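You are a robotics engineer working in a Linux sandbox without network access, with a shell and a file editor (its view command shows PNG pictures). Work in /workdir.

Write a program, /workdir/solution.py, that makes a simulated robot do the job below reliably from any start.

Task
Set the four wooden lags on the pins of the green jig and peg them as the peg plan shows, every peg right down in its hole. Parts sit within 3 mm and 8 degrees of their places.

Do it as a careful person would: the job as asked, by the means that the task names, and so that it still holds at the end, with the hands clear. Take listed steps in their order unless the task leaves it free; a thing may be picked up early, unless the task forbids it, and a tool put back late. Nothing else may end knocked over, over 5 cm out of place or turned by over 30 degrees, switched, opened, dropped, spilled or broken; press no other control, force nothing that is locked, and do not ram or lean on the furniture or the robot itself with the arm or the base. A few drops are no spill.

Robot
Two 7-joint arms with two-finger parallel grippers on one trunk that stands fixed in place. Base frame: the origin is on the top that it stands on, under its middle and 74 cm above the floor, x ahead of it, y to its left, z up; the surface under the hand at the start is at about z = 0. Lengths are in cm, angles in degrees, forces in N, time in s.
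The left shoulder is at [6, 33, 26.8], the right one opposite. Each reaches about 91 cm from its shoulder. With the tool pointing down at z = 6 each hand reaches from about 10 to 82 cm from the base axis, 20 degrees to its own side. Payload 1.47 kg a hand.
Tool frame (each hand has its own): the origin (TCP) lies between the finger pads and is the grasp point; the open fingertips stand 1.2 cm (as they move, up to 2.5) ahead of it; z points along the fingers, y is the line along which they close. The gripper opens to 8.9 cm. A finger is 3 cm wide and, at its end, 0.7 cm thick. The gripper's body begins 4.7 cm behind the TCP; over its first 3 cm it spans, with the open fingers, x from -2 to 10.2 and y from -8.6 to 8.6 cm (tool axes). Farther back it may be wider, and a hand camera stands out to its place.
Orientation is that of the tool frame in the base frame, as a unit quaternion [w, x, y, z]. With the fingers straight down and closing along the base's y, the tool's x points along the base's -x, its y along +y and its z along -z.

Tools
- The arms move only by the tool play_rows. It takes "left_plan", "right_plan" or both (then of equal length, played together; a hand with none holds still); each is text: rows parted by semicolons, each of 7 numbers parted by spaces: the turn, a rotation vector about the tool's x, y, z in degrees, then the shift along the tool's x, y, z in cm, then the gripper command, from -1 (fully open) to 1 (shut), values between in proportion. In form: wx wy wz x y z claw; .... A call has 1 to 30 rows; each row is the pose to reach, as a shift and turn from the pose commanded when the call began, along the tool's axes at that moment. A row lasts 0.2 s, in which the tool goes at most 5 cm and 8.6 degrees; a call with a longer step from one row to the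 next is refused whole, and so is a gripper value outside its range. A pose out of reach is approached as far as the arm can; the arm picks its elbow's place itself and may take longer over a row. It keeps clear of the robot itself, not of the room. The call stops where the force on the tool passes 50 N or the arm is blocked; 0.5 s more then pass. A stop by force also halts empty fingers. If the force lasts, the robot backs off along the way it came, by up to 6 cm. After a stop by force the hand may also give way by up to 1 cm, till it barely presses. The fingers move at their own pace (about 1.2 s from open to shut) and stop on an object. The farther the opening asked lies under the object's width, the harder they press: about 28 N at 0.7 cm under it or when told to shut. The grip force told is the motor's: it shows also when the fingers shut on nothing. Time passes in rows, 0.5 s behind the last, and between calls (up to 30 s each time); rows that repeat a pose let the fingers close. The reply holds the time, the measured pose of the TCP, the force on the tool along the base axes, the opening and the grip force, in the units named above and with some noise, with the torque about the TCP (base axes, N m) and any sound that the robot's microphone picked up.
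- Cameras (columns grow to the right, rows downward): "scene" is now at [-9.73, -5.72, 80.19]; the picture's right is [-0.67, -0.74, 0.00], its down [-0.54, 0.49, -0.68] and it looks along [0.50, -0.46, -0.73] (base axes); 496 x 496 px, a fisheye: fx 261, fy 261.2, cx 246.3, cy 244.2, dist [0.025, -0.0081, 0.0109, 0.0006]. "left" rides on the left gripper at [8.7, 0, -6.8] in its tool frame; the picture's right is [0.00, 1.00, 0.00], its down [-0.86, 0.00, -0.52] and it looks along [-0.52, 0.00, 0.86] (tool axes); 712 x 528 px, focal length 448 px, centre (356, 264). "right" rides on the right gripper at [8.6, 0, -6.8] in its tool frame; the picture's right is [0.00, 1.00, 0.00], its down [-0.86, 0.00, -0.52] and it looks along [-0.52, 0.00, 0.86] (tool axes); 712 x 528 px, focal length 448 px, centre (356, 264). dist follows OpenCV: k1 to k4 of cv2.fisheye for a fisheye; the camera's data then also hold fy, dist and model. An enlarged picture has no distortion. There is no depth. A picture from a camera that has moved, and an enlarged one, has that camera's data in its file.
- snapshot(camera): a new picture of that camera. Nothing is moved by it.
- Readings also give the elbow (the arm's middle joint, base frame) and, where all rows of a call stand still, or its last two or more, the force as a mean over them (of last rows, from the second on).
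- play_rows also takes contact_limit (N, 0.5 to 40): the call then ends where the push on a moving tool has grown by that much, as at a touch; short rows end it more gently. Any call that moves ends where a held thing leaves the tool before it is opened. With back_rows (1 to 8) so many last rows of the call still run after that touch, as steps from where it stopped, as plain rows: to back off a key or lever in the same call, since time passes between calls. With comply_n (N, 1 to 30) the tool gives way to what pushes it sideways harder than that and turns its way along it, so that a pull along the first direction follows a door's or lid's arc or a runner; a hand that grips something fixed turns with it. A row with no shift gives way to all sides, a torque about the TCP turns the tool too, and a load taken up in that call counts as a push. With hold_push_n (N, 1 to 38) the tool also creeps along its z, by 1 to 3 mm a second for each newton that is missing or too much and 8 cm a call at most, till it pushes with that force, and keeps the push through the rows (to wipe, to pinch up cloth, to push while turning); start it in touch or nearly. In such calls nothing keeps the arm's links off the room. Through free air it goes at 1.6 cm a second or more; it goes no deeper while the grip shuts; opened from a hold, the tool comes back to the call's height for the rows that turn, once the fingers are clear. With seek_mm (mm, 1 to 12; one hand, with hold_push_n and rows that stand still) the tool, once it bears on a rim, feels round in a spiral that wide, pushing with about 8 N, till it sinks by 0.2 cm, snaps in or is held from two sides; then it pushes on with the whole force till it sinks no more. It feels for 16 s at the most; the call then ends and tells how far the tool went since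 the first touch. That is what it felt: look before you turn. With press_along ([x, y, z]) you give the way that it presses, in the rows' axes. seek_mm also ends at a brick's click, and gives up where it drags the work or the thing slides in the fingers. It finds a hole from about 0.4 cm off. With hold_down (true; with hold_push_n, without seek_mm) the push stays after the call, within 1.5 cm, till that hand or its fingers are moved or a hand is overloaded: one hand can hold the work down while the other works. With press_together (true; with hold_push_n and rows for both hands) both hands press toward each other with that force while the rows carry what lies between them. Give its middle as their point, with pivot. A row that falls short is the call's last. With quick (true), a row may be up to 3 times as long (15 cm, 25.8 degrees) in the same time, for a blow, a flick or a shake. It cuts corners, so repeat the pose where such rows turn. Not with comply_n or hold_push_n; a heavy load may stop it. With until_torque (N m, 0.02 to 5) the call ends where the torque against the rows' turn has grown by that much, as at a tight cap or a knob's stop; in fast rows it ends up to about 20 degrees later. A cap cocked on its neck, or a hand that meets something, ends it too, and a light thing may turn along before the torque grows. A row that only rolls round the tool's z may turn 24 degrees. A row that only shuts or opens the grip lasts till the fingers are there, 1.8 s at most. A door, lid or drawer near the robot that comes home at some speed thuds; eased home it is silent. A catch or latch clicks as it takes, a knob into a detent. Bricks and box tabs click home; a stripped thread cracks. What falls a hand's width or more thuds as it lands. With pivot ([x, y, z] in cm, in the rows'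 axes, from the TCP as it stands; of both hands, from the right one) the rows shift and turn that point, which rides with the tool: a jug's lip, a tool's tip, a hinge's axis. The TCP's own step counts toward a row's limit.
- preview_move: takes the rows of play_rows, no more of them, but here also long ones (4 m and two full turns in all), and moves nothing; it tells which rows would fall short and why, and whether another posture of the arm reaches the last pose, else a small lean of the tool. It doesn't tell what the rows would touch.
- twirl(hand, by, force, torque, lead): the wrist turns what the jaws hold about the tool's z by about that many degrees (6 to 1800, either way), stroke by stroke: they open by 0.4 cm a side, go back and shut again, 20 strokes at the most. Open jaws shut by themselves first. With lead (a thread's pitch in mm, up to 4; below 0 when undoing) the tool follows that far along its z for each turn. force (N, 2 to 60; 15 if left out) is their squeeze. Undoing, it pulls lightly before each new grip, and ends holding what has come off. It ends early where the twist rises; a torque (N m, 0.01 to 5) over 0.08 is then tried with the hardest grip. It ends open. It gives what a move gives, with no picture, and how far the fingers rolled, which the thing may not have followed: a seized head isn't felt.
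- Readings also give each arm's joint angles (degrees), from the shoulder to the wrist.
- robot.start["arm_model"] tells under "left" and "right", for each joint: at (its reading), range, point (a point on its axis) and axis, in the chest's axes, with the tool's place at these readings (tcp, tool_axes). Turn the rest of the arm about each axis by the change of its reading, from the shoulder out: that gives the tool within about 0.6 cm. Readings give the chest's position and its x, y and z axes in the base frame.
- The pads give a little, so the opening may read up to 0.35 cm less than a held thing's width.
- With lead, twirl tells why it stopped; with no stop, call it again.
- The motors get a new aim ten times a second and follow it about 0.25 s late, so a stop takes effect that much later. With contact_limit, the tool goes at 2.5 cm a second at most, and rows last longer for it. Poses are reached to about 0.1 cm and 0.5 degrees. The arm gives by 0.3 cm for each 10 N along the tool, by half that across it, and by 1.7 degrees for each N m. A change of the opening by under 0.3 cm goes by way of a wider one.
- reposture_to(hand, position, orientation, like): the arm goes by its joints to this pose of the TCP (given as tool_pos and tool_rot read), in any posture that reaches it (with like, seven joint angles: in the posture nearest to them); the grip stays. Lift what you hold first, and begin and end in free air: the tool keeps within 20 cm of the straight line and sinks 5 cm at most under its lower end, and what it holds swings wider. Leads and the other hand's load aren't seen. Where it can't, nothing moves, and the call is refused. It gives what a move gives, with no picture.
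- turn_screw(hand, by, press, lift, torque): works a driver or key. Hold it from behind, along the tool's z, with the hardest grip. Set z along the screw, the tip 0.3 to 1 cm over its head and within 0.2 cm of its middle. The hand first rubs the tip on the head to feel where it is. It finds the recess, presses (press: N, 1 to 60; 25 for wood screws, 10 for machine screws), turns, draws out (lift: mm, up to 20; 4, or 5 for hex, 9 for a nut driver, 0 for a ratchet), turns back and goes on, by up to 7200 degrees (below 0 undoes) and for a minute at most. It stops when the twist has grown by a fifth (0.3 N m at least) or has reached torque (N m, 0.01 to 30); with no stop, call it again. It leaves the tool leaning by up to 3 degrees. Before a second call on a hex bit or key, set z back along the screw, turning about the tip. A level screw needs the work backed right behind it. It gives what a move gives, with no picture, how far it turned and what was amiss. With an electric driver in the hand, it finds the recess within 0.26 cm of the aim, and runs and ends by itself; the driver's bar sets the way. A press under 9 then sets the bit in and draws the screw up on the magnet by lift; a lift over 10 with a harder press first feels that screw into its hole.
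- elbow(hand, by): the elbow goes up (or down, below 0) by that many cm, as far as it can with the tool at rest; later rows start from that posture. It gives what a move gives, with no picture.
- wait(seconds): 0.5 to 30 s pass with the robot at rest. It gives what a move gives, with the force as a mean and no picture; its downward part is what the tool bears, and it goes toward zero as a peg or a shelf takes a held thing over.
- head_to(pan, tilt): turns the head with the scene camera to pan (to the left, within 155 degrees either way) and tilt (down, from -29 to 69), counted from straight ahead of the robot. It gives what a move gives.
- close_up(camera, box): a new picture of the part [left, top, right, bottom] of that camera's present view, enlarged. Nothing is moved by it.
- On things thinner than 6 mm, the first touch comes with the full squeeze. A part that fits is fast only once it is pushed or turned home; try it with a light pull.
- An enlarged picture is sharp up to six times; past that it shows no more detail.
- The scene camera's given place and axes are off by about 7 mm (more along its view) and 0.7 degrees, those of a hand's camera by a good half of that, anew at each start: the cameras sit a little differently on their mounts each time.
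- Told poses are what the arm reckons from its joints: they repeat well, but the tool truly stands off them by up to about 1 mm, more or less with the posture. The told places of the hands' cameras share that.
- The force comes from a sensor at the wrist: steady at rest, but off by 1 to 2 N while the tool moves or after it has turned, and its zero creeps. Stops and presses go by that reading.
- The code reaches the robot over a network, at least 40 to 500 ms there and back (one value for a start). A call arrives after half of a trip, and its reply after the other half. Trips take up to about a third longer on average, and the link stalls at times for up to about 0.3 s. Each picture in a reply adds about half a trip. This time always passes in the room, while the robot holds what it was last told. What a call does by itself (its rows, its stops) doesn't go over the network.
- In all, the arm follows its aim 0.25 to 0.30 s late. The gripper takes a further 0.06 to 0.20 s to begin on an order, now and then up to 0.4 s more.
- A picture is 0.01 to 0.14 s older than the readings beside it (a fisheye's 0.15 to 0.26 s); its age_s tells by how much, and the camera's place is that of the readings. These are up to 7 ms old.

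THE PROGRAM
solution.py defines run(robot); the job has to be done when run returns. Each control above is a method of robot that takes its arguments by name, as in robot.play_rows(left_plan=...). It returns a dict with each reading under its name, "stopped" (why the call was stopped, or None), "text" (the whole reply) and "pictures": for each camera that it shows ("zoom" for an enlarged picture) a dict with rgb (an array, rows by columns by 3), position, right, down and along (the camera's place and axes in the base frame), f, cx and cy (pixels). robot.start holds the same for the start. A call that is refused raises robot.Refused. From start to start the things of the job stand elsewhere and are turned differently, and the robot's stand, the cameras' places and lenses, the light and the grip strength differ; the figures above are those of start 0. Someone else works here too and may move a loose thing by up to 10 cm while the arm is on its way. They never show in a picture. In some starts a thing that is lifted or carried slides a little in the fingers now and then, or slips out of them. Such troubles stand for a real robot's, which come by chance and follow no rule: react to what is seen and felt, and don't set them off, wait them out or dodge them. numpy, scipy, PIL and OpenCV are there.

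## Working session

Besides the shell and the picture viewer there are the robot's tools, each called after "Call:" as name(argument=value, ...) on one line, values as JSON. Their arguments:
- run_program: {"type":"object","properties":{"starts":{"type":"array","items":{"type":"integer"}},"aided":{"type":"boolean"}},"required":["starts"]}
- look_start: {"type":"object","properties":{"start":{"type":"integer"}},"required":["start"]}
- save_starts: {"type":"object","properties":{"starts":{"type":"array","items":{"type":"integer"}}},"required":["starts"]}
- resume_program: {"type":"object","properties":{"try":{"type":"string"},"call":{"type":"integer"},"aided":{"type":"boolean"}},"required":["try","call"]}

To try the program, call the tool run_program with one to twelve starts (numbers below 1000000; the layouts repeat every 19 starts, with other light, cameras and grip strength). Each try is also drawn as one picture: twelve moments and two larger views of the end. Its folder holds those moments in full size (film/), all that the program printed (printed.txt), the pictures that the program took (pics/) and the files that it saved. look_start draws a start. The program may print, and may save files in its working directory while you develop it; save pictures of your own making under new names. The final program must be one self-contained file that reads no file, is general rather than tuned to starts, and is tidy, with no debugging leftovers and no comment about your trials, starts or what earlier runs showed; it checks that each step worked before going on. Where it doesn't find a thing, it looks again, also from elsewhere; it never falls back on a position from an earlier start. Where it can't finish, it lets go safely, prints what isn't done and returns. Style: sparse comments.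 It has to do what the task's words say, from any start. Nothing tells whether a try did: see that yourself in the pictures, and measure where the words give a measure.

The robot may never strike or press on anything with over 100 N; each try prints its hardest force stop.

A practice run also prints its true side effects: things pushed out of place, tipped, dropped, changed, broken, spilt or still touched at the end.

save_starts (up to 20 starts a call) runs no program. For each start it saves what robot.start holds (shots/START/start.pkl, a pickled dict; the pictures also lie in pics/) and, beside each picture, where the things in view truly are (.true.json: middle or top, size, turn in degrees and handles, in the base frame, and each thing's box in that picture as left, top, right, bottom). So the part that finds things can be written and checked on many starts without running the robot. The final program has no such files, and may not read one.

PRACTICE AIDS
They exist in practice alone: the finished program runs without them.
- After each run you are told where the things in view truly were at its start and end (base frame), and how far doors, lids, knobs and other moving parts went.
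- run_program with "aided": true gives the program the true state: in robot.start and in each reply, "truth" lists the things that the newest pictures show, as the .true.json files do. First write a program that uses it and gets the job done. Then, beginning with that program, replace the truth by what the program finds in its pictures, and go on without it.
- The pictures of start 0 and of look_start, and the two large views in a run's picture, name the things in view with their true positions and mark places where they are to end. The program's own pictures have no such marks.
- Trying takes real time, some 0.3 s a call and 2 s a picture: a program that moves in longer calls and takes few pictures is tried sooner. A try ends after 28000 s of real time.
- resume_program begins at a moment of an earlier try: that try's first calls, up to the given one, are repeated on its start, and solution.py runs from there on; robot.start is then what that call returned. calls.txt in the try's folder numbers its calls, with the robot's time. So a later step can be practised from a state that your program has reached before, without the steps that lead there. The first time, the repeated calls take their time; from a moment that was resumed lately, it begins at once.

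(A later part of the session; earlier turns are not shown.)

```bash
cd /workdir; wc -l dev/src/*.py; cat dev/src/a_geo.py dev/src/b_arm.py dev/src/c_eye.py
```

```text
  204 dev/src/a_geo.py
  300 dev/src/b_arm.py
  104 dev/src/c_eye.py
  100 dev/src/d_fit.py
   95 dev/src/e_parts.py
  321 dev/src/f_find.py
  243 dev/src/g_bench.py
  337 dev/src/h_job.py
 1704 total
"""Set the four lags on the jig's pins and peg them as the plan shows.

Lengths are in cm and angles in degrees; a pose is a 4 x 4 matrix. The frame of a lag or a peg lies
in the middle of its top face, z up and, for a lag, x along it. The jig's frame lies on the bench
under its middle, x from the front row to the back, y toward its yellow stripe.
"""
import contextlib
import copy
import functools
import itertools
from collections import namedtuple
from dataclasses import dataclass

import cv2
import numpy as np
from numpy.linalg import inv, norm
from scipy import ndimage
from scipy.optimize import least_squares
from scipy.sparse.csgraph import dijkstra
from scipy.spatial import cKDTree
from scipy.spatial.transform import Rotation

LAG_HALF, LAG_HEIGHT = (10.6, 1.3), 1.4
HOLES = np.array([-9.4, -6.9, -4.6, -2.3, 0, 2.3, 4.6, 6.9, 9.4])
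HOLE_RADIUS = 0.405
JIG_HALF, PLATE_TOP, PIN_TOP, SEAT_TOP = (9.9, 12.42), 1.13, 3.37, 3.0
ROWS, GAPS, PINS = np.array([-6.3, -2.1, 2.1, 6.3]), np.array([-4.2, 0, 4.2]), HOLES[[0, -1]]
RAIL_HALF, RAIL_TOP = (8.13, 0.745), 1.6
STRIPE_AT, STRIPE_HALF = 11.71, (7.82, 0.51)
RACK_HALF, RACK_TOP = (10.0, 6.0), 1.8
PEG_RADIUS, HEAD, SHANK = 0.65, 2.0, 1.3
CARD_TOP = 26.5
PANEL_HALF, PLAN_ROWS, PLAN_COLUMNS = (11.78, 16.05), np.linspace(-6.67, 8.8, 4), np.linspace(8.83, -9.67, 7)

FULL_OPENING = 8.88
TRAVEL_FLOOR = 5.6
BODY_MARGIN = 2.0
UP = np.array([0.0, 0.0, 1.0])


class Setback(Exception):
    """A step did not work; the job goes on after a fresh look."""


class NoWay(Setback):
    """The arm cannot get to a place."""


# Geometry

def turn(axis, angle):
    """Rotation matrices about a coordinate axis."""
    c, s = np.cos(np.radians(angle)), np.sin(np.radians(angle))
    i, j = (axis + 1) % 3, (axis + 2) % 3
    R = np.zeros(np.shape(angle) + (3, 3))
    R[..., axis, axis], R[..., i, i], R[..., j, j], R[..., j, i], R[..., i, j] = 1, c, c, s, -s
    return R


def pose(at=(0, 0, 0), axes=np.eye(3)):
    T = np.eye(4)
    T[:3, :3], T[:3, 3] = axes, at
    return T


def level(x=0, y=0, z=0, yaw=0):
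    return pose((x, y, z), turn(2, yaw))


def twist(v):
    return pose(v[:3], Rotation.from_rotvec(v[3:6], degrees=True).as_matrix())


def untwist(T):
    return np.r_[T[:3, 3], Rotation.from_matrix(T[:3, :3]).as_rotvec(degrees=True)]


def place(T, points):
    return np.asarray(points, float) @ T[:3, :3].T + T[:3, 3]


def yaw_of(T):
    return np.degrees(np.arctan2(T[1, 0], T[0, 0]))


def tilt_of(T):
    return np.degrees(np.arccos(np.clip(T[2, 2], -1, 1)))


def levelled(T, z):
    return level(T[0, 3], T[1, 3], z, yaw_of(T))


def raised(T, height):
    return pose(UP * height) @ T


def shifted(T, shifts):
    frames = np.tile(T, (len(shifts), 1, 1))
    frames[:, :3, 3] += shifts
    return frames


def backed(tools, height):
    """Tool poses drawn upward along the faces of their fingers."""
    way = UP - tools[..., 2:3, 1] * tools[..., :3, 1]
    tools = tools.copy()
    tools[..., :3, 3] += height * way / np.maximum(way[..., 2:], 0.4)
    return tools


def rolled(T, angle):
    return T @ pose(axes=turn(0, angle))


def distance(a, b):
    return norm(a[:2, 3] - b[:2, 3])


def wrap(angle):
    return (angle + 180) % 360 - 180


def unit(v):
    return v / (norm(v, axis=-1, keepdims=True) + 1e-9)


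def direction(bearing, slant):
    return (turn(2, bearing) @ turn(1, slant))[:, 2]


def circle(count):
    return turn(2, (np.arange(count) + 0.5) * 360 / count)[:, :, 0]


def grid(xs, ys, zs):
    return np.array(list(itertools.product(xs, ys, zs)), float)


def squares(reach, step):
    ticks = np.arange(-reach, reach + step / 2, step)
    return grid(ticks, ticks, [0])


def outside(side, over):
    return np.where((side > 0) & (over > 0), np.hypot(side, over), np.maximum(side, over))


class Block(namedtuple('Block', 'frame half radius depth')):
    """A box with rounded corners that reaches down from its frame."""

    def beside(self, points):
        d = abs((points[..., :3] - self.frame[:3, 3]) @ self.frame[:3, :2]) - self.half
        return outside(d[..., 0], d[..., 1]) - self.radius

    def gap(self, points):
        height = (points[..., :3] - self.frame[:3, 3]) @ self.frame[:3, 2]
        return outside(self.beside(points), np.maximum(height, -height - self.depth))


def stump(frame, half, radius, top):
    return Block(levelled(frame, top), half, radius, top + 50)


class Wedge(namedtuple('Wedge', 'block face')):
    """What lies of a block behind a sloping face."""

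    def gap(self, points):
        return np.maximum(self.block.gap(points), place(inv(self.face), points[..., :3])[..., 2])


class Footprints(namedtuple('Footprints', 'tree top')):
    """Things of unknown shape, given by points of the bench that they cover."""

    def gap(self, points):
        return outside(self.tree.query(points[..., :2], distance_upper_bound=6)[0] - 0.4, points[..., 2] - self.top)


def ball_gap(a, b):
    """Least gap between two sets of balls, given as rows of x, y, z and radius."""
    a, b = a[..., :, None, :], b[..., None, :, :]
    return (norm(a[..., :3] - b[..., :3], axis=-1) - a[..., 3] - b[..., 3]).min((-1, -2))


def block_gap(balls, blocks):
    gaps = [(block.gap(balls) - balls[..., 3]).min(-1) for block in blocks]
    return np.min(gaps + [np.full(balls.shape[:-2], 99.0)], axis=0)


def carry(frames, balls):
    """Balls moved by one pose or by a stack of poses."""
    balls = np.asarray(balls, float)
    centres = balls[:, :3] @ np.swapaxes(frames[..., :3, :3], -1, -2) + frames[..., None, :3, 3]
    return np.concatenate([centres, np.broadcast_to(balls[:, 3:], centres.shape[:-1] + (1,))], -1)


def balls_at(points, radius=0.0):
    return np.c_[points, np.full(len(points), radius)]


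def lowest(balls):
    return (balls[..., 2] - balls[..., 3]).min(-1)


# The robot

LINK_BALLS = [
    [(0, 0, -8, 4.6), (0, -1, -3, 4.8), (0, -1.5, 0, 4.9), (0, 2, 0, 4.9)],
    [(0, 6, 0, 5.0), (0, 7, 5, 5.0), (0, 7, 10, 4.8), (0, 4, 13, 4.8), (0, 0, 13, 4.6), (0, 0, 18, 4.5)],
    [(0, 0, -6.3, 4.5), (2.5, 1, -2.8, 4.6), (5.25, 2, 0, 4.6), (5.25, -3, 0, 4.6)],
    [(0, -7.5, 0, 4.6), (-4, -7.5, 3.5, 4.2), (-7.75, -6.5, 7.5, 4.4), (-7.75, -1, 10, 4.6), (-7.75, 0, 14, 4.3)],
    [(0, 0, -16, 4.3), (0, -1.5, -11.5, 4.3), (0, -4.5, -6, 3.8), (0, -4.5, 0, 4.0)],
    [(0, 0.5, 0, 4.0), (-4, 0, 0, 4.0), (-7.6, 0, -1, 4.4), (-7.6, 0, 3, 4.2), (-7.6, 0, 7, 4.2)]]
POLE_BALLS = np.vstack([[(0, 0, 2, 4.6), (3, 0, 10, 3.4), (-2, 0, 10, 3.4), (-14, 0, 78, 9)],
                        np.linspace((-1, 0, 12, 2.2), (-16, 0, 75, 2.2), 16)])


def finger_points(opening, side):
    """Points on the edges of one finger, in the tool frame."""
    pad = side * opening / 2
    faces = [pad, pad + side * 0.8]
    return np.vstack([grid(np.linspace(-1.25, 1.25, 6), faces, [2.5]),
                      grid([-1.5, 1.5], faces, [2.25, 1.6, 1, 0.3, -1.6]),
                      grid([-1.5, 0, 1.5], [pad + side * 1.6], [0.3]),
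                      grid([-1.5, 1.5], [pad + side * 2.3], [-1.8])])


def finger_retreat(opening):
    """How far the fingertips draw back as the gripper opens."""
    return 1.3 * (opening / FULL_OPENING) ** 2.6


@functools.lru_cache
def hand_balls(opening):
    knuckle = 5.0 + 0.39 * opening
    edges = [finger_points(opening, 1), finger_points(opening, -1),
             grid([-0.8, 0.8], [-knuckle, knuckle], [-4, -6]), grid([-2, 2], [-5.2, -2, 2, 5.2], [-4.7]),
             grid([-5.6], [-1.7, 0, 1.7], [-7.5, -10, -12.3]), grid([-2.5, 2.5], [-5.3, 5.3], [-9, -13])]
    return np.vstack([balls_at(np.vstack(edges)), [(8.5, 0, -6.8, 2.0), (6, 0, -9.5, 1.2), (0, 0, -12.5, 4.0)]])


class Chain:
    """Kinematics of one arm."""
    AXES = (2, 1, 2, 1, 2, 1, 2)

    def __init__(self, start, hand):
        model = start['arm_model'][hand]
        self.signs = np.where(np.array(self.AXES) == 2, np.sign(model['axis'][0][2]), 1.0)
        self.limits = np.array(model['range'])
        points = np.array(model['point'] + [model['tcp']]) + start['chest position']
        R, self.steps = np.eye(3), [points[0]]
        for k, axis in enumerate(self.AXES):
            R = R @ turn(axis, self.signs[k] * model['at'][k])
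            self.steps.append(R.T @ (points[k + 1] - points[k]))
        self.tool = pose(self.steps[7], Rotation.from_matrix(R.T @ np.array(model['tool_axes']).T).as_matrix())
        self.shoulder = points[0]

    def frames(self, joints):
        """The poses of the seven links and of the tool."""
        angles = np.asarray(joints) * self.signs
        T, frames = np.eye(4), []
        for k, axis in enumerate(self.AXES):
            step = np.broadcast_to(pose(self.steps[k]), angles.shape[:-1] + (4, 4)).copy()
            step[..., :3, :3] = turn(axis, angles[..., k])
            T = T @ step
            frames.append(T)
        return frames + [T @ self.tool]

    def postures(self, T):
        """Elbow-up postures that reach a tool pose, one for each angle of the last joint."""
        q7 = np.arange(-172, 172.1, 2.0)
        upper, fore = self.steps[2] + self.steps[3], self.steps[4]
        flange = T @ inv(self.tool)
        R6 = flange[:3, :3] @ turn(2, -q7)
        wrist = flange[:3, 3] - R6 @ self.steps[6] - self.shoulder
        w6 = np.einsum('nji,nj->ni', R6, wrist)
        found = []
        with np.errstate(invalid='ignore'):
            bend = np.arccos(((wrist ** 2).sum(1) - upper @ upper - fore @ fore) / (2 * norm(upper) * norm(fore)))
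            q4 = np.degrees(bend + np.arctan2(upper[0], upper[2]) - np.arctan2(fore[0], fore[2]))
            w4 = turn(1, -q4) @ upper + fore
            spread = np.arccos(w4[:, 2] / np.hypot(w6[:, 0], w6[:, 2]))
            for side in (1, -1):
                q6 = wrap(np.degrees(side * spread - np.arctan2(w6[:, 0], w6[:, 2])))
                w5 = np.einsum('nij,nj->ni', turn(1, q6), w6)
                q5 = wrap(np.degrees(np.arctan2(w4[:, 1], w4[:, 0]) - np.arctan2(w5[:, 1], w5[:, 0])))
                R3 = R6 @ turn(1, -q6) @ turn(2, -q5) @ turn(1, -q4)
                q1, q2, q3 = np.degrees([np.arctan2(R3[:, 1, 2], R3[:, 0, 2]), np.arccos(R3[:, 2, 2]),
                                         np.arctan2(R3[:, 2, 1], -R3[:, 2, 0])])
                found += [np.c_[q1, q2, q3, q4, q5, q6, q7], np.c_[wrap(q1 + 180), -q2, wrap(q3 + 180), q4, q5, q6, q7]]
        q = np.vstack(found) * self.signs
        return q[self.allows(q)]

    def allows(self, q):
        inside = ((q > self.limits[:, 0] + 2.5) & (q < self.limits[:, 1] - 2.5)).all(1)
        return inside & (abs(q[:, 2]) < 80) & (abs(q[:, 4]) < 110) & (q[:, 5] > 12) & (q[:, 5] < 128)


class Arm:
    """The right arm: where it is free to go, and its moves."""

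    def __init__(self, robot):
        self.robot, self.reading = robot, robot.start
        self.chain, self.left = Chain(robot.start, 'right'), Chain(robot.start, 'left')
        self.column = stump(pose(self.chain.shoulder), (0, 0), 4.9, 22)
        self.stands = [self.column, stump(self.column.frame, (0, 0), 6.4, 7.3),
                       stump(pose(self.left.shoulder), (0, 0), 6.4, 22)]
        self.fixed_balls = POLE_BALLS
        self.tall_things = []
        self.floor, self.far_edge = 27.0, 52.0
        self.load, self.refused = np.zeros((0, 4)), np.zeros((0, 7))
        self.aim, self.claw = self.measured(), -1.0
        self.random = np.random.default_rng(0)

    @property
    def joints(self):
        return np.array(self.reading['right_joint angles'])

    @property
    def opening(self):
        return self.reading['right_opening']

    def measured(self, hand='right'):
        axes = Rotation.from_quat(np.roll(self.reading[hand + '_tool_rot'], -1)).as_matrix()
        return pose(self.reading[hand + '_tool_pos'], axes)

    def clearance(self, joints, opening, load=(), travelling=False):
        """Room to spare, for each posture, toward the robot itself and toward tall things."""
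        frames = self.chain.frames(joints)
        links = [carry(frame, balls) for frame, balls in zip(frames, LINK_BALLS)]
        hand = carry(frames[-1], hand_balls(opening))
        inner, limbs = np.concatenate(links[:2], 1), np.concatenate(links[1:], 1)
        outer = np.concatenate([links[4][:, 2:], links[5], hand], 1)
        whole = np.concatenate([limbs, hand], 1)
        bulk = whole if travelling else np.concatenate([limbs, hand[:, hand_balls(opening)[:, 2] < 0]], 1)
        gaps = [block_gap(outer, self.stands) - BODY_MARGIN, ball_gap(outer, inner) - BODY_MARGIN,
                ball_gap(whole, self.near_balls(whole)) - BODY_MARGIN, block_gap(bulk, self.tall_things) - 1,
                lowest(limbs) - 8, self.far_edge - (whole[..., 0] + whole[..., 3]).max(1),
                abs(joints[:, None] - self.refused).max(2).min(1, initial=99) / 4 - 2]
        if travelling:
            gaps.append(lowest(hand) - self.floor)
        if len(load):
            held = carry(frames[-1], load)
            gaps += [block_gap(held, [self.column] + self.tall_things) - 1, lowest(held) - self.floor,
                     ball_gap(held, self.fixed_balls) - 1, ball_gap(held, inner) - 1]
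        return np.min(gaps, axis=0)

    def near_balls(self, balls):
        low, high = balls[..., :3].min((0, 1)), balls[..., :3].max((0, 1))
        centres = self.fixed_balls[:, :3]
        away = norm(centres - np.clip(centres, low, high), axis=1) - self.fixed_balls[:, 3]
        return self.fixed_balls[away <= max(9, away.min())]

    def best_posture(self, T, opening, like=None):
        """The cost and the joint angles of the easiest clear posture for a pose, or infinity and None."""
        q = self.chain.postures(T)
        cost = (abs(q[:, 2]) / 60 + np.maximum(q[:, 3] - 168, 0) / 8 + np.maximum(abs(q[:, 6]) - 160, 0) / 12
                + np.maximum(abs(q[:, 1]) - 55, 0) / 20 + np.maximum(30 - q[:, 5], 0) / 15)
        if like is not None:
            cost = cost + abs(q - like).max(1, initial=0) / 15
        order = np.argsort(cost)
        for batch in (order[:3], order[3::2]):
            if len(batch):
                room = self.clearance(q[batch], opening)
                total = np.where(room > 0, cost[batch] + 2 * np.maximum(1.2 - room, 0), np.inf)
                if np.isfinite(total.min()):
                    return total.min(), q[batch][total.argmin()]
        return np.inf, None

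    def route(self, goal):
        """Postures that lead to the goal by clear, straight joint moves; none if no way is found."""
        ends = np.array([self.joints, goal])
        slack = np.minimum(self.clearance(ends, self.opening, self.load, True) - 0.1, 0)

        def clear(q):
            nearness = np.clip(1.3 - abs(q[:, None] - ends).max(2) / 20, 0, 1)
            return self.clearance(q, self.opening, self.load, True) >= (slack * nearness).min(1)

        def passable(a, b):
            line = np.linspace(a, b, int(abs(a - b).max() / 2.5) + 3)
            return clear(line[1::5]).all() and clear(line).all()

        if passable(*ends):
            return [goal]
        nodes = list(ends)
        for q, (out, rise) in itertools.product(ends, [(0, 3), (3, 1), (3, 6), (0, 12), (6, 14)]):
            T = self.chain.frames(q)[-1]
            outward = unit((T[:3, 3] - self.chain.shoulder) * [1, 1, 0])
            _, freer = self.best_posture(pose(out * outward + rise * UP) @ T, self.opening, q)
            nodes += [] if freer is None else [freer]
        pairs = np.array(nodes)[self.random.integers(len(nodes), size=(2, 300))]
        share = np.clip(self.random.random((300, 1)) + self.random.normal(0, 0.2, (300, 7)), 0, 1)
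        extra = pairs[0] + share * (pairs[1] - pairs[0]) + self.random.normal(0, 8, (300, 7))
        extra = extra[self.chain.allows(extra)]
        nodes = np.vstack([nodes, extra[clear(extra)][:50]])
        steps = nodes[:, None] - nodes
        costs = abs(steps).max(2) + 0.4 * norm(steps, axis=2) + 35
        checked = set()
        for _ in range(600):
            length, before = dijkstra(costs, indices=0, return_predecessors=True)
            if np.isinf(length[1]):
                break
            path = [1]
            while path[0]:
                path.insert(0, before[path[0]])
            for a, b in zip(path, path[1:]):
                if (a, b) not in checked and not passable(nodes[a], nodes[b]):
                    costs[a, b] = costs[b, a] = np.inf
                    break
                checked.add((a, b))
            else:
                return list(nodes[path[1:]])
        return []

    def travel(self, goal):
        """Follows a route; a hop that is refused is halved, and the end of a short one is shunned from then on."""
        hops = self.route(goal) or self.route(goal)
        if not hops:
            raise NoWay('found no clear way')
        while hops:
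            T = self.chain.frames(hops[0])[-1]
            quaternion = np.roll(Rotation.from_matrix(T[:3, :3]).as_quat(), 1)
            try:
                self.reading = self.robot.reposture_to(hand='right', position=T[:3, 3].tolist(),
                                                       orientation=quaternion.tolist(), like=hops[0].tolist())
            except self.robot.Refused:
                if abs(hops[0] - self.joints).max() < 30:
                    self.refused = np.vstack([self.refused, hops[0]])
                    raise NoWay('the way was refused') from None
                hops.insert(0, (hops[0] + self.joints) / 2)
            else:
                hops.pop(0)
                self.arrive(T)

    def arrive(self, T, may_stop=False):
        """Notes the pose now commanded and checks that the move and the load came through."""
        off = untwist(inv(T) @ self.measured())
        error = max(norm(off[:3]), norm(off[3:]) / 4)
        self.aim = self.measured() if error > 0.2 else T
        if len(self.load) and self.opening < 0.4:
            self.load = self.load[:0]
            raise Setback('the part slipped out of the fingers')
        if (error > 1.2 or self.reading['stopped']) and not may_stop:
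            raise Setback(f"a move fell short ({self.reading['stopped'] or 'out of reach'})")

    @staticmethod
    def rows(start, poses, claw, step=3.0, rest=0):
        lines, last = [], np.zeros(6)
        for T in poses:
            v = untwist(inv(start) @ T)
            count = int(max(norm(v[:3] - last[:3]) / step, norm(v[3:] - last[3:]) / 6)) + 1
            lines += list(np.linspace(last, v, count + 1)[1:])
            last = v
        return ';'.join(' '.join(f'{x:.3f}' for x in (*v[3:], *v[:3], claw)) for v in lines + [last] * rest)

    def glide(self, *poses, step=2.0):
        self.reading = self.robot.play_rows(right_plan=self.rows(self.aim, poses, self.claw, step))
        self.arrive(poses[-1])

    def feel(self, T, force):
        """Goes straight toward a pose till something pushes back; returns how much of the way is left."""
        way = T[:3, 3] - self.aim[:3, 3]
        plan = self.rows(self.aim, [T], self.claw, max(0.25, norm(way) / 12))
        self.reading = self.robot.play_rows(right_plan=plan, contact_limit=force)
        left = (T[:3, 3] - self.measured()[:3, 3]) @ unit(way)
        self.arrive(pose(-left * unit(way)) @ T if self.reading['stopped'] else T, may_stop=True)
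        return left

    def feel_round(self, force, width):
        """Bears down on a rim and feels round in a spiral till the held part sinks."""
        self.reading = self.robot.play_rows(right_plan=self.rows(self.aim, [self.aim], self.claw), hold_push_n=force,
                                            seek_mm=10 * width, press_along=(-self.aim[2, :3]).tolist())
        self.arrive(self.measured(), may_stop=True)

    def set_opening(self, width):
        claw = float(np.clip(1 - 2 * width / FULL_OPENING, -1, 1))
        if claw != self.claw:
            self.claw, self.reading = claw, self.robot.play_rows(right_plan=self.rows(self.aim, [self.aim], claw))

    def release(self, width):
        self.load = self.load[:0]
        self.set_opening(width)

    def over(self, T, opening, load=()):
        """The pose above T from which the hand can travel."""
        low = lowest(carry(T, np.vstack([hand_balls(opening), *load])))
        return backed(T, max(self.floor + 0.5 - low, 0))

    def rise(self):
        top = self.over(self.aim, self.opening, self.load)
        if top[2, 3] - self.aim[2, 3] > 0.3:
            self.glide(top, step=1.2)

    def park_left(self):
        """Takes the left hand up and over to its own side."""
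        start = self.measured('left')
        side = pose(self.left.shoulder + [27, 0, 25], start[:3, :3])
        way = [pose(UP * max(38 - start[2, 3], 1)) @ start, side]
        self.reading = self.robot.play_rows(left_plan=self.rows(start, way, -1, 4.5))
        frames = self.left.frames(self.reading['left_joint angles'])
        links = [carry(frame, balls) for frame, balls in zip(frames, LINK_BALLS)]
        self.fixed_balls = np.vstack([POLE_BALLS, *links, carry(frames[-1], [(0, 0, -7, 10.5)])])


# The hand camera

class Picture:
    """One picture of the hand camera, with the part that the fingers hide marked off."""

    def __init__(self, eye, shot, reading):
        self.eye, self.rgb, opening = eye, np.asarray(shot['rgb'], np.float32), reading['right_opening']
        self.tool = pose(reading['right_tool_pos'], (camera_pose(shot) @ inv(eye.mount))[:3, :3])
        self.focal, self.centre = shot['f'], np.array([shot['cx'], shot['cy']]) - 0.5
        self.free = np.zeros(self.rgb.shape[:2], np.uint8)
        self.free[4:-4, 4:-4] = 1
        for side in (1, -1):
            finger = finger_points(opening, side) - UP * finger_retreat(opening)
            corners = self.pixels(place(self.tool, finger))
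            self.hide(np.vstack([corners, corners + [side * 12, -8], corners + [side * 150, 300]]))

    def hide(self, corners):
        cv2.fillConvexPoly(self.free, cv2.convexHull(corners.round().astype(np.int32)), 0)

    def without(self, things):
        """A copy in which convex things, each given by its corners, are marked off too."""
        other = copy.copy(self)
        other.free = self.free.copy()
        for corners in things:
            other.hide(np.vstack([self.pixels(corners) + 2 * way[:2] for way in circle(4)]))
        return other

    @property
    def frame(self):
        return self.tool @ self.eye.mount @ self.eye.correction

    def pixels(self, points, frame=None):
        local = place(inv(self.frame if frame is None else frame), points)
        return self.centre + self.focal * local[..., :2] / np.maximum(local[..., 2:], 0.5)

    def on_level(self, pixels, z):
        flat = (np.asarray(pixels, float) - self.centre) / self.focal
        rays = np.concatenate([flat, np.ones_like(flat[..., :1])], -1) @ self.frame[:3, :3].T
        return self.frame[:3, 3] + rays * (z - self.frame[2, 3]) / np.minimum(rays[..., 2:], -0.05)

    def scale(self, frame):
        return self.focal / norm(frame[:3, 3] - self.frame[:3, 3])

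    def scale_at(self, z):
        return self.scale(pose(self.on_level(self.centre, z)))

    def sees(self, points):
        return sample(self.free, self.pixels(points)) > 0


def camera_pose(shot):
    axes = np.array([shot['right'], shot['down'], shot['along']]).T
    return pose(shot['position'], Rotation.from_matrix(axes).as_matrix())


def sample(image, pixels):
    count = pixels.size // 2
    spots = np.resize(np.r_[pixels.ravel(), 0, 0].astype(np.float32), (count // 512 + 1, 512, 2))
    values = cv2.remap(image, spots, None, cv2.INTER_LINEAR, borderMode=cv2.BORDER_REPLICATE)
    return values.reshape(-1, *image.shape[2:])[:count].reshape(pixels.shape[:-1] + image.shape[2:])


class Eye:
    """The right hand's camera: its place on the hand, and where to hold it."""

    def __init__(self, robot, arm):
        self.robot, self.arm = robot, arm
        self.mount = inv(arm.measured()) @ camera_pose(robot.start['pictures']['right'])
        self.correction = np.eye(4)

    def snap(self):
        return Picture(self, self.robot.snapshot(camera='right')['pictures']['right'], self.arm.reading)

    def viewpoint(self, target, away, heading):
        """The tool pose from which the camera looks back at a point, the picture's top toward the heading."""
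        slant = Rotation.from_rotvec(unit(np.cross(UP, away)) * np.arccos(unit(away)[2])).as_matrix()
        return pose(target + away, slant @ turn(2, heading - 90) @ turn(0, 180)) @ inv(self.mount)

    def look(self, target, distance, bearing=0, slant=0, headings=range(0, 360, 20), blocks=()):
        """Takes a picture of a point, from as near the given direction as the arm and a free sight allow."""
        arm, wanted = self.arm, direction(bearing, slant)
        ways = np.array([wanted] + [direction(b, s) for b in range(0, 360, 30) for s in (12, 24, 36)])
        sights = target + ways[:, None] * np.geomspace(1, distance, 12)[:, None]
        room = np.min([block.gap(sights) for block in [*blocks, *arm.stands, *arm.tall_things]], axis=(0, 2))
        costs = 9 * norm(ways - wanted, axis=1) + 8 * np.clip(0.6 - room, 0, 1.5)
        options = [(np.inf, None)]
        for k in np.argsort(costs):
            for heading in headings if costs[k] + 1.5 < options[0][0] else ():
                cost, q = arm.best_posture(self.viewpoint(target, distance * ways[k], heading), FULL_OPENING)
                if q is not None and arm.clearance(q[None], FULL_OPENING, travelling=True)[0] > 0:
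                    options.append((costs[k] + cost + abs(q - arm.joints).max() / 90, q))
            options.sort(key=lambda option: option[0])
        for _, q in options[:-1][:3]:
            try:
                arm.travel(q)
            except NoWay:
                continue
            arm.set_opening(FULL_OPENING)
            return self.snap()
        return None

    def views(self, *stops, **options):
        """Pictures from those of the stops that are in reach, each taken only when it is wanted."""
        return filter(None, (self.look(*stop, **options) for stop in stops))
```

```bash
cd /workdir; cat dev/src/d_fit.py dev/src/e_parts.py
```

```text
# Fitting models to pictures. A model is a list of convex shapes, each with a mix of red, green and
# blue that is stronger inside it than around it; some show only from the side that they face.

Shape = namedtuple('Shape', 'corners colour count facing', defaults=[None])
Fit = namedtuple('Fit', 'frame share')
SLID, MOVED, FLAT, RAISED = (0, 1), (0, 1, 2), (0, 1, 5), (0, 1, 2, 5)
TIPPED, PITCHED, FREE = (0, 1, 2, 3, 4), (0, 1, 2, 4, 5), (0, 1, 2, 3, 4, 5)


def slab(half, heights, x=0.0, y=0.0):
    return grid([x - half[0], x + half[0]], [y - half[1], y + half[1]], heights)


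def disc(radius, z, x=0.0, y=0.0):
    return circle(32) * radius + [x, y, z]


def outline(picture, model, frame):
    """Points on a model's outlines, the way inward from each in the picture, and their colours."""
    points, inward, colours = [], [], []
    camera = unit(place(inv(frame), picture.frame[:3, 3]))
    for corners, colour, count, facing in model:
        if facing is not None and camera @ facing < 0.3:
            continue
        pixels = picture.pixels(place(frame, corners))
        ring = cv2.convexHull(pixels.astype(np.float32), returnPoints=False).ravel()
        ring = np.r_[ring, ring[0]]
        steps = np.diff(pixels[ring], axis=0)
        gone = np.r_[0, np.cumsum(norm(steps, axis=1) + 1e-6)]
        spots = np.interp((np.arange(count) + 0.5) / count * gone[-1], gone, np.arange(len(ring)))
        k = spots.astype(int)
        points.append(corners[ring[k]] + (spots - k)[:, None] * np.diff(corners[ring], axis=0)[k])
        inward.append(unit(steps[k]) @ [[0, 1], [-1, 0]])
        colours += [colour] * count
    return np.vstack(points), np.vstack(inward), np.array(colours, np.float32)


def likeness(picture, model, frames, width=2.0):
    """For each of several nearby poses, how well the picture's edges agree with the model (at most 1)."""
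    frames = np.asarray(frames)
    points, inward, colours = outline(picture, model, frames[len(frames) // 2])
    pixels = picture.pixels(carry(frames, balls_at(points))[..., :3])
    inside, outside = sample(picture.rgb, pixels + width * inward), sample(picture.rgb, pixels - width * inward)
    contrast = ((inside - outside) * colours).sum(-1) / ((inside + outside).mean(-1) + 20)
    seen = sample(picture.free, pixels) > 0
    return (np.tanh(8 * contrast) * seen).sum(1) / np.maximum(seen.sum(1), 0.25 * len(points))


def likeliest(pictures, model, frames, step):
    """The best of poses that lie about a step apart."""
    scores = np.mean([likeness(p, model, frames, max(1.5, 0.8 * step * p.scale(frames[0]))) for p in pictures], axis=0)
    return Fit(frames[scores.argmax()], scores.max())


def best_shift(pictures, model, frame, reach, step):
    return likeliest(pictures, model, shifted(frame, squares(reach, step)), step)


def best_of(fits):
    return max(fits, key=lambda candidate: candidate.share, default=Fit(None, 0))


def edges(picture, model, frame, reach):
    """The visible outline points, the steepest edge near each, the way across it and whether it is distinct."""
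    traced = outline(picture, model, frame)
    points, inward, colours = (part[picture.sees(place(frame, traced[0]))] for part in traced)
    pixels = picture.pixels(place(frame, points))
    span = int(2 * max(reach * picture.scale(frame), 2)) + 4
    offsets = np.arange(-span, span + 1) / 2
    profile = sample(picture.rgb, pixels[:, None] + offsets[:, None] * inward[:, None])
    slope = ndimage.gaussian_filter1d((profile * colours[:, None]).sum(-1), 1.6, order=1, axis=1, mode='nearest')
    peak = slope[:, 4:-4].argmax(1) + 4
    low, top, high = (slope[np.arange(len(peak)), peak + k] for k in (-1, 0, 1))
    offset = offsets[peak] + np.clip((high - low) / np.maximum(2 * top - low - high, 1e-6), -1, 1) / 4
    return points, pixels + offset[:, None] * inward, inward, (top > 0.9) & (top >= np.maximum(low, high))


def misfit(pictures, found, frame, nudge=np.eye(4)):
    """Distances in pixels between the edges found and the model's."""
    return np.concatenate([((picture.pixels(place(frame, points), picture.frame @ nudge) - pixels) * inward).sum(1)[ok]
                           for picture, (points, pixels, inward, ok) in zip(pictures, found)])


def solve(errors, count):
    rough = least_squares(errors, np.zeros(count), loss='soft_l1', max_nfev=15).x
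    return least_squares(errors, rough, loss='cauchy', f_scale=0.7, max_nfev=15).x


def fit(pictures, model, frame, free=FLAT, reach=0.3):
    """Refines a pose along its free axes; the share is that of the visible outline which lies on an edge."""
    axes = np.eye(6)[list(free)]
    stiffness = axes @ [0.5, 0.5, 0.5, 0.03, 0.03, 0.03]
    for window in (reach, reach / 2, min(reach / 2, 0.08)):
        found = [edges(picture, model, frame, window) for picture in pictures]
        step = solve(lambda v: np.r_[misfit(pictures, found, frame @ twist(v @ axes)), v * stiffness], len(axes))
        frame = frame @ twist(step @ axes)
    visible = max(sum(len(points) for points, *_ in found), 0.2 * sum(shape.count for shape in model))
    tolerance = max(1.3, 0.07 * pictures[0].scale(frame))
    return Fit(frame, (abs(misfit(pictures, found, frame)) < tolerance).sum() / visible)

# The things of the job: how they look, and how the parts are held

LIGHT, DARK, COOL, GREY, DIM = (1, 0, 0), (-1, 0, 0), (-1, 0, 1.15), (1, -1.7, 0.7), (0, -1, 0)
JIG_RIM = ([Shape(slab(STRIPE_HALF, [PLATE_TOP], y=STRIPE_AT), LIGHT, 80),
            Shape(slab(JIG_HALF, [0.05, PLATE_TOP - 0.05]), COOL, 120)]
           + [Shape(disc(0.36, z, x, y), LIGHT, 14) for x, y, z in slab((9.07, 11.57), [1.3])])
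JIG = (JIG_RIM + [Shape(slab(RAIL_HALF, [PLATE_TOP, RAIL_TOP], y=y), GREY, 40) for y in PINS]
       + [Shape(disc(0.283, z, x, y), LIGHT, 12) for x, y, z in grid(ROWS, PINS, [PIN_TOP])])
LAG_HOLES = [Shape(disc(HOLE_RADIUS, 0, x), DARK, 16) for x in HOLES]
LAG_FACE = [Shape(slab(LAG_HALF, [0]), LIGHT, 100)] + LAG_HOLES
TO_EDGE = pose((0, LAG_HALF[1], -LAG_HEIGHT / 2), turn(0, -90))
LAG_EDGE = ([Shape(slab((LAG_HALF[0], LAG_HEIGHT / 2), [0]), LIGHT, 100)]
            + [Shape(place(inv(TO_EDGE), hole.corners) * [1, -side, 1], DARK, 12, (0, side, 0))
               for hole in LAG_HOLES for side in (1, -1)])
RACK = [Shape(slab(RACK_HALF, [0, RACK_TOP]), COOL, 100)]
RACK_HOLES = grid(np.linspace(-8, 8, 5), [-4, 0, 4], [RACK_TOP])
PEG_HEAD = [Shape(np.vstack([disc(0.53, 0), disc(PEG_RADIUS, -0.35), disc(PEG_RADIUS, -HEAD)]), DIM, 40)]
WHOLE_PEG = PEG_HEAD + [Shape(np.vstack([disc(0.38, -HEAD), disc(0.38, -3), disc(0.27, -HEAD - SHANK)]), DIM, 20)]
PLAN = ([Shape(slab(PANEL_HALF, [0]), DARK, 120), Shape(slab((10, 0.47), [0], 1, 15.2), LIGHT, 30)]
        + [Shape(slab((1.93, 14.5), [0], x, -0.45), LIGHT, 50) for x in PLAN_ROWS])

Grip = namedtuple('Grip', 'cost hold width opening release short', defaults=[0])
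Kind = namedtuple('Kind', 'name half radius depth model balls turns rests grips')
ENDS = [level(), level(yaw=180)]
LYING = pose(PEG_RADIUS * UP, turn(1, 90))
IN_RACK, IN_GAP = 'in the rack', 'in a gap'


@dataclass(eq=False)
class Part:
    """A lag or a peg where it is, or where it might go. Its place is a row, a hole, IN_RACK, IN_GAP or None."""
    kind: Kind
    frame: np.ndarray
    place: object = None
    cost: float = 0.0

    @property
    def is_lag(self):
        return self.kind.name == 'lag'

    @property
    def block(self):
        return Block(self.frame, self.kind.half, self.kind.radius, self.kind.depth)

    @property
    def middle(self):
        return place(self.frame, -self.kind.depth / 2 * UP)

    @property
    def top(self):
        return carry(self.frame, self.kind.balls)[:, 2:].sum(1).max()


def pinch(x, z, lean):
    """A tool pose in a part's frame, given by the place of the fingers' lower corner."""
    axes = turn(0, 180) @ turn(1, lean)
    return pose([x, 0, z] - axes @ [-1.5, 0, 2.5], axes)


def skim(hold):
    """A hold on a peg that lies with its x down, sunk till the fingertips just clear the ground."""
    return level(PEG_RADIUS - 0.12 - place(hold, finger_points(0, 1))[:, 0].max()) @ hold


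def lag_kind(width, depth, model, rolls):
    half = LAG_HALF[0], width / 2
    balls = balls_at(grid(np.linspace(-half[0], half[0], 15), [-half[1], half[1]], [0, -depth]))
    rests = [raised(rest, -lowest(carry(rest, balls))) for rest in (rolled(level(), roll) for roll in rolls)]
    grips = [Grip(0.7 * abs(x) + abs(lean - 25) / 20 + 3 * (1.3 - play), pinch(x - 0.4, -1.2, lean),
                  width, width + play, width + 0.7)
             for x in (0, -2, 2, -3.5, 3.5, -4.5, -5.5, 5.5, -6.5, -7.5, 7.5, -9)
             for lean in (25, 35, 42, 12, 0, 50) for play in (1.3, 0.6)]
    return Kind('lag', half, 0, depth, model, balls, ENDS, rests, sorted(grips, key=lambda grip: grip.cost))


def peg_kind(name):
    """A peg is held upright, by the head's very end to be stood up, or anyhow to be laid elsewhere."""
    across = 2 * PEG_RADIUS, 2.5, 1.75
    grips = [Grip(cost, pinch(-0.5, z, lean), *across) for cost, z, lean in
             ((0, -1.7, 35), (1, -1.7, 42), (2, -1.7, 22), (3, -1.8, 50), (4, -1.2, 35), (5, -1.2, 15))]
    grips += [Grip(6, skim(pinch(0, -2.55, lean)), *across, short=0.6) for lean in (52, 45, 60)]
    lengthwise = pose(-(HEAD + SHANK) / 2 * UP, turn(1, -90) @ turn(2, -90))
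    for flip in ENDS:
        grips += [Grip(9 + abs(lean - 90) / 30, skim(pinch(0, z, lean) @ flip), *across)
                  for z, lean in ((-2.5, 90), (-3, 68), (-1.9, 112), (-3, 45), (-2.05, 135))]
        grips += [Grip(11 + lean / 30, skim(lengthwise @ end @ pinch(x, 0, lean) @ flip), HEAD + SHANK, 4.3, 3.9)
                  for x, lean in ((-1.5, 0), (-0.55, 0), (-0.4, 20), (-0.3, 35), (0, 45)) for end in ENDS]
    balls = np.array([(0, 0, -0.65, 0.65), (0, 0, -1.5, 0.65), (0, 0, -2.4, 0.38), (0, 0, -2.95, 0.35)])
    return Kind(name, (0, 0), PEG_RADIUS, HEAD + SHANK, PEG_HEAD, balls, [level(yaw=yaw) for yaw in range(0, 360, 10)],
                [LYING, level(z=HEAD + SHANK)], sorted(grips, key=lambda grip: grip.cost))


LAG = lag_kind(2 * LAG_HALF[1], LAG_HEIGHT, LAG_FACE, [0])
LAG_ON_EDGE = lag_kind(LAG_HEIGHT, 2 * LAG_HALF[1], LAG_EDGE, [42])
BLACK_PEG, RED_PEG = peg_kind('black peg'), peg_kind('red peg')
```

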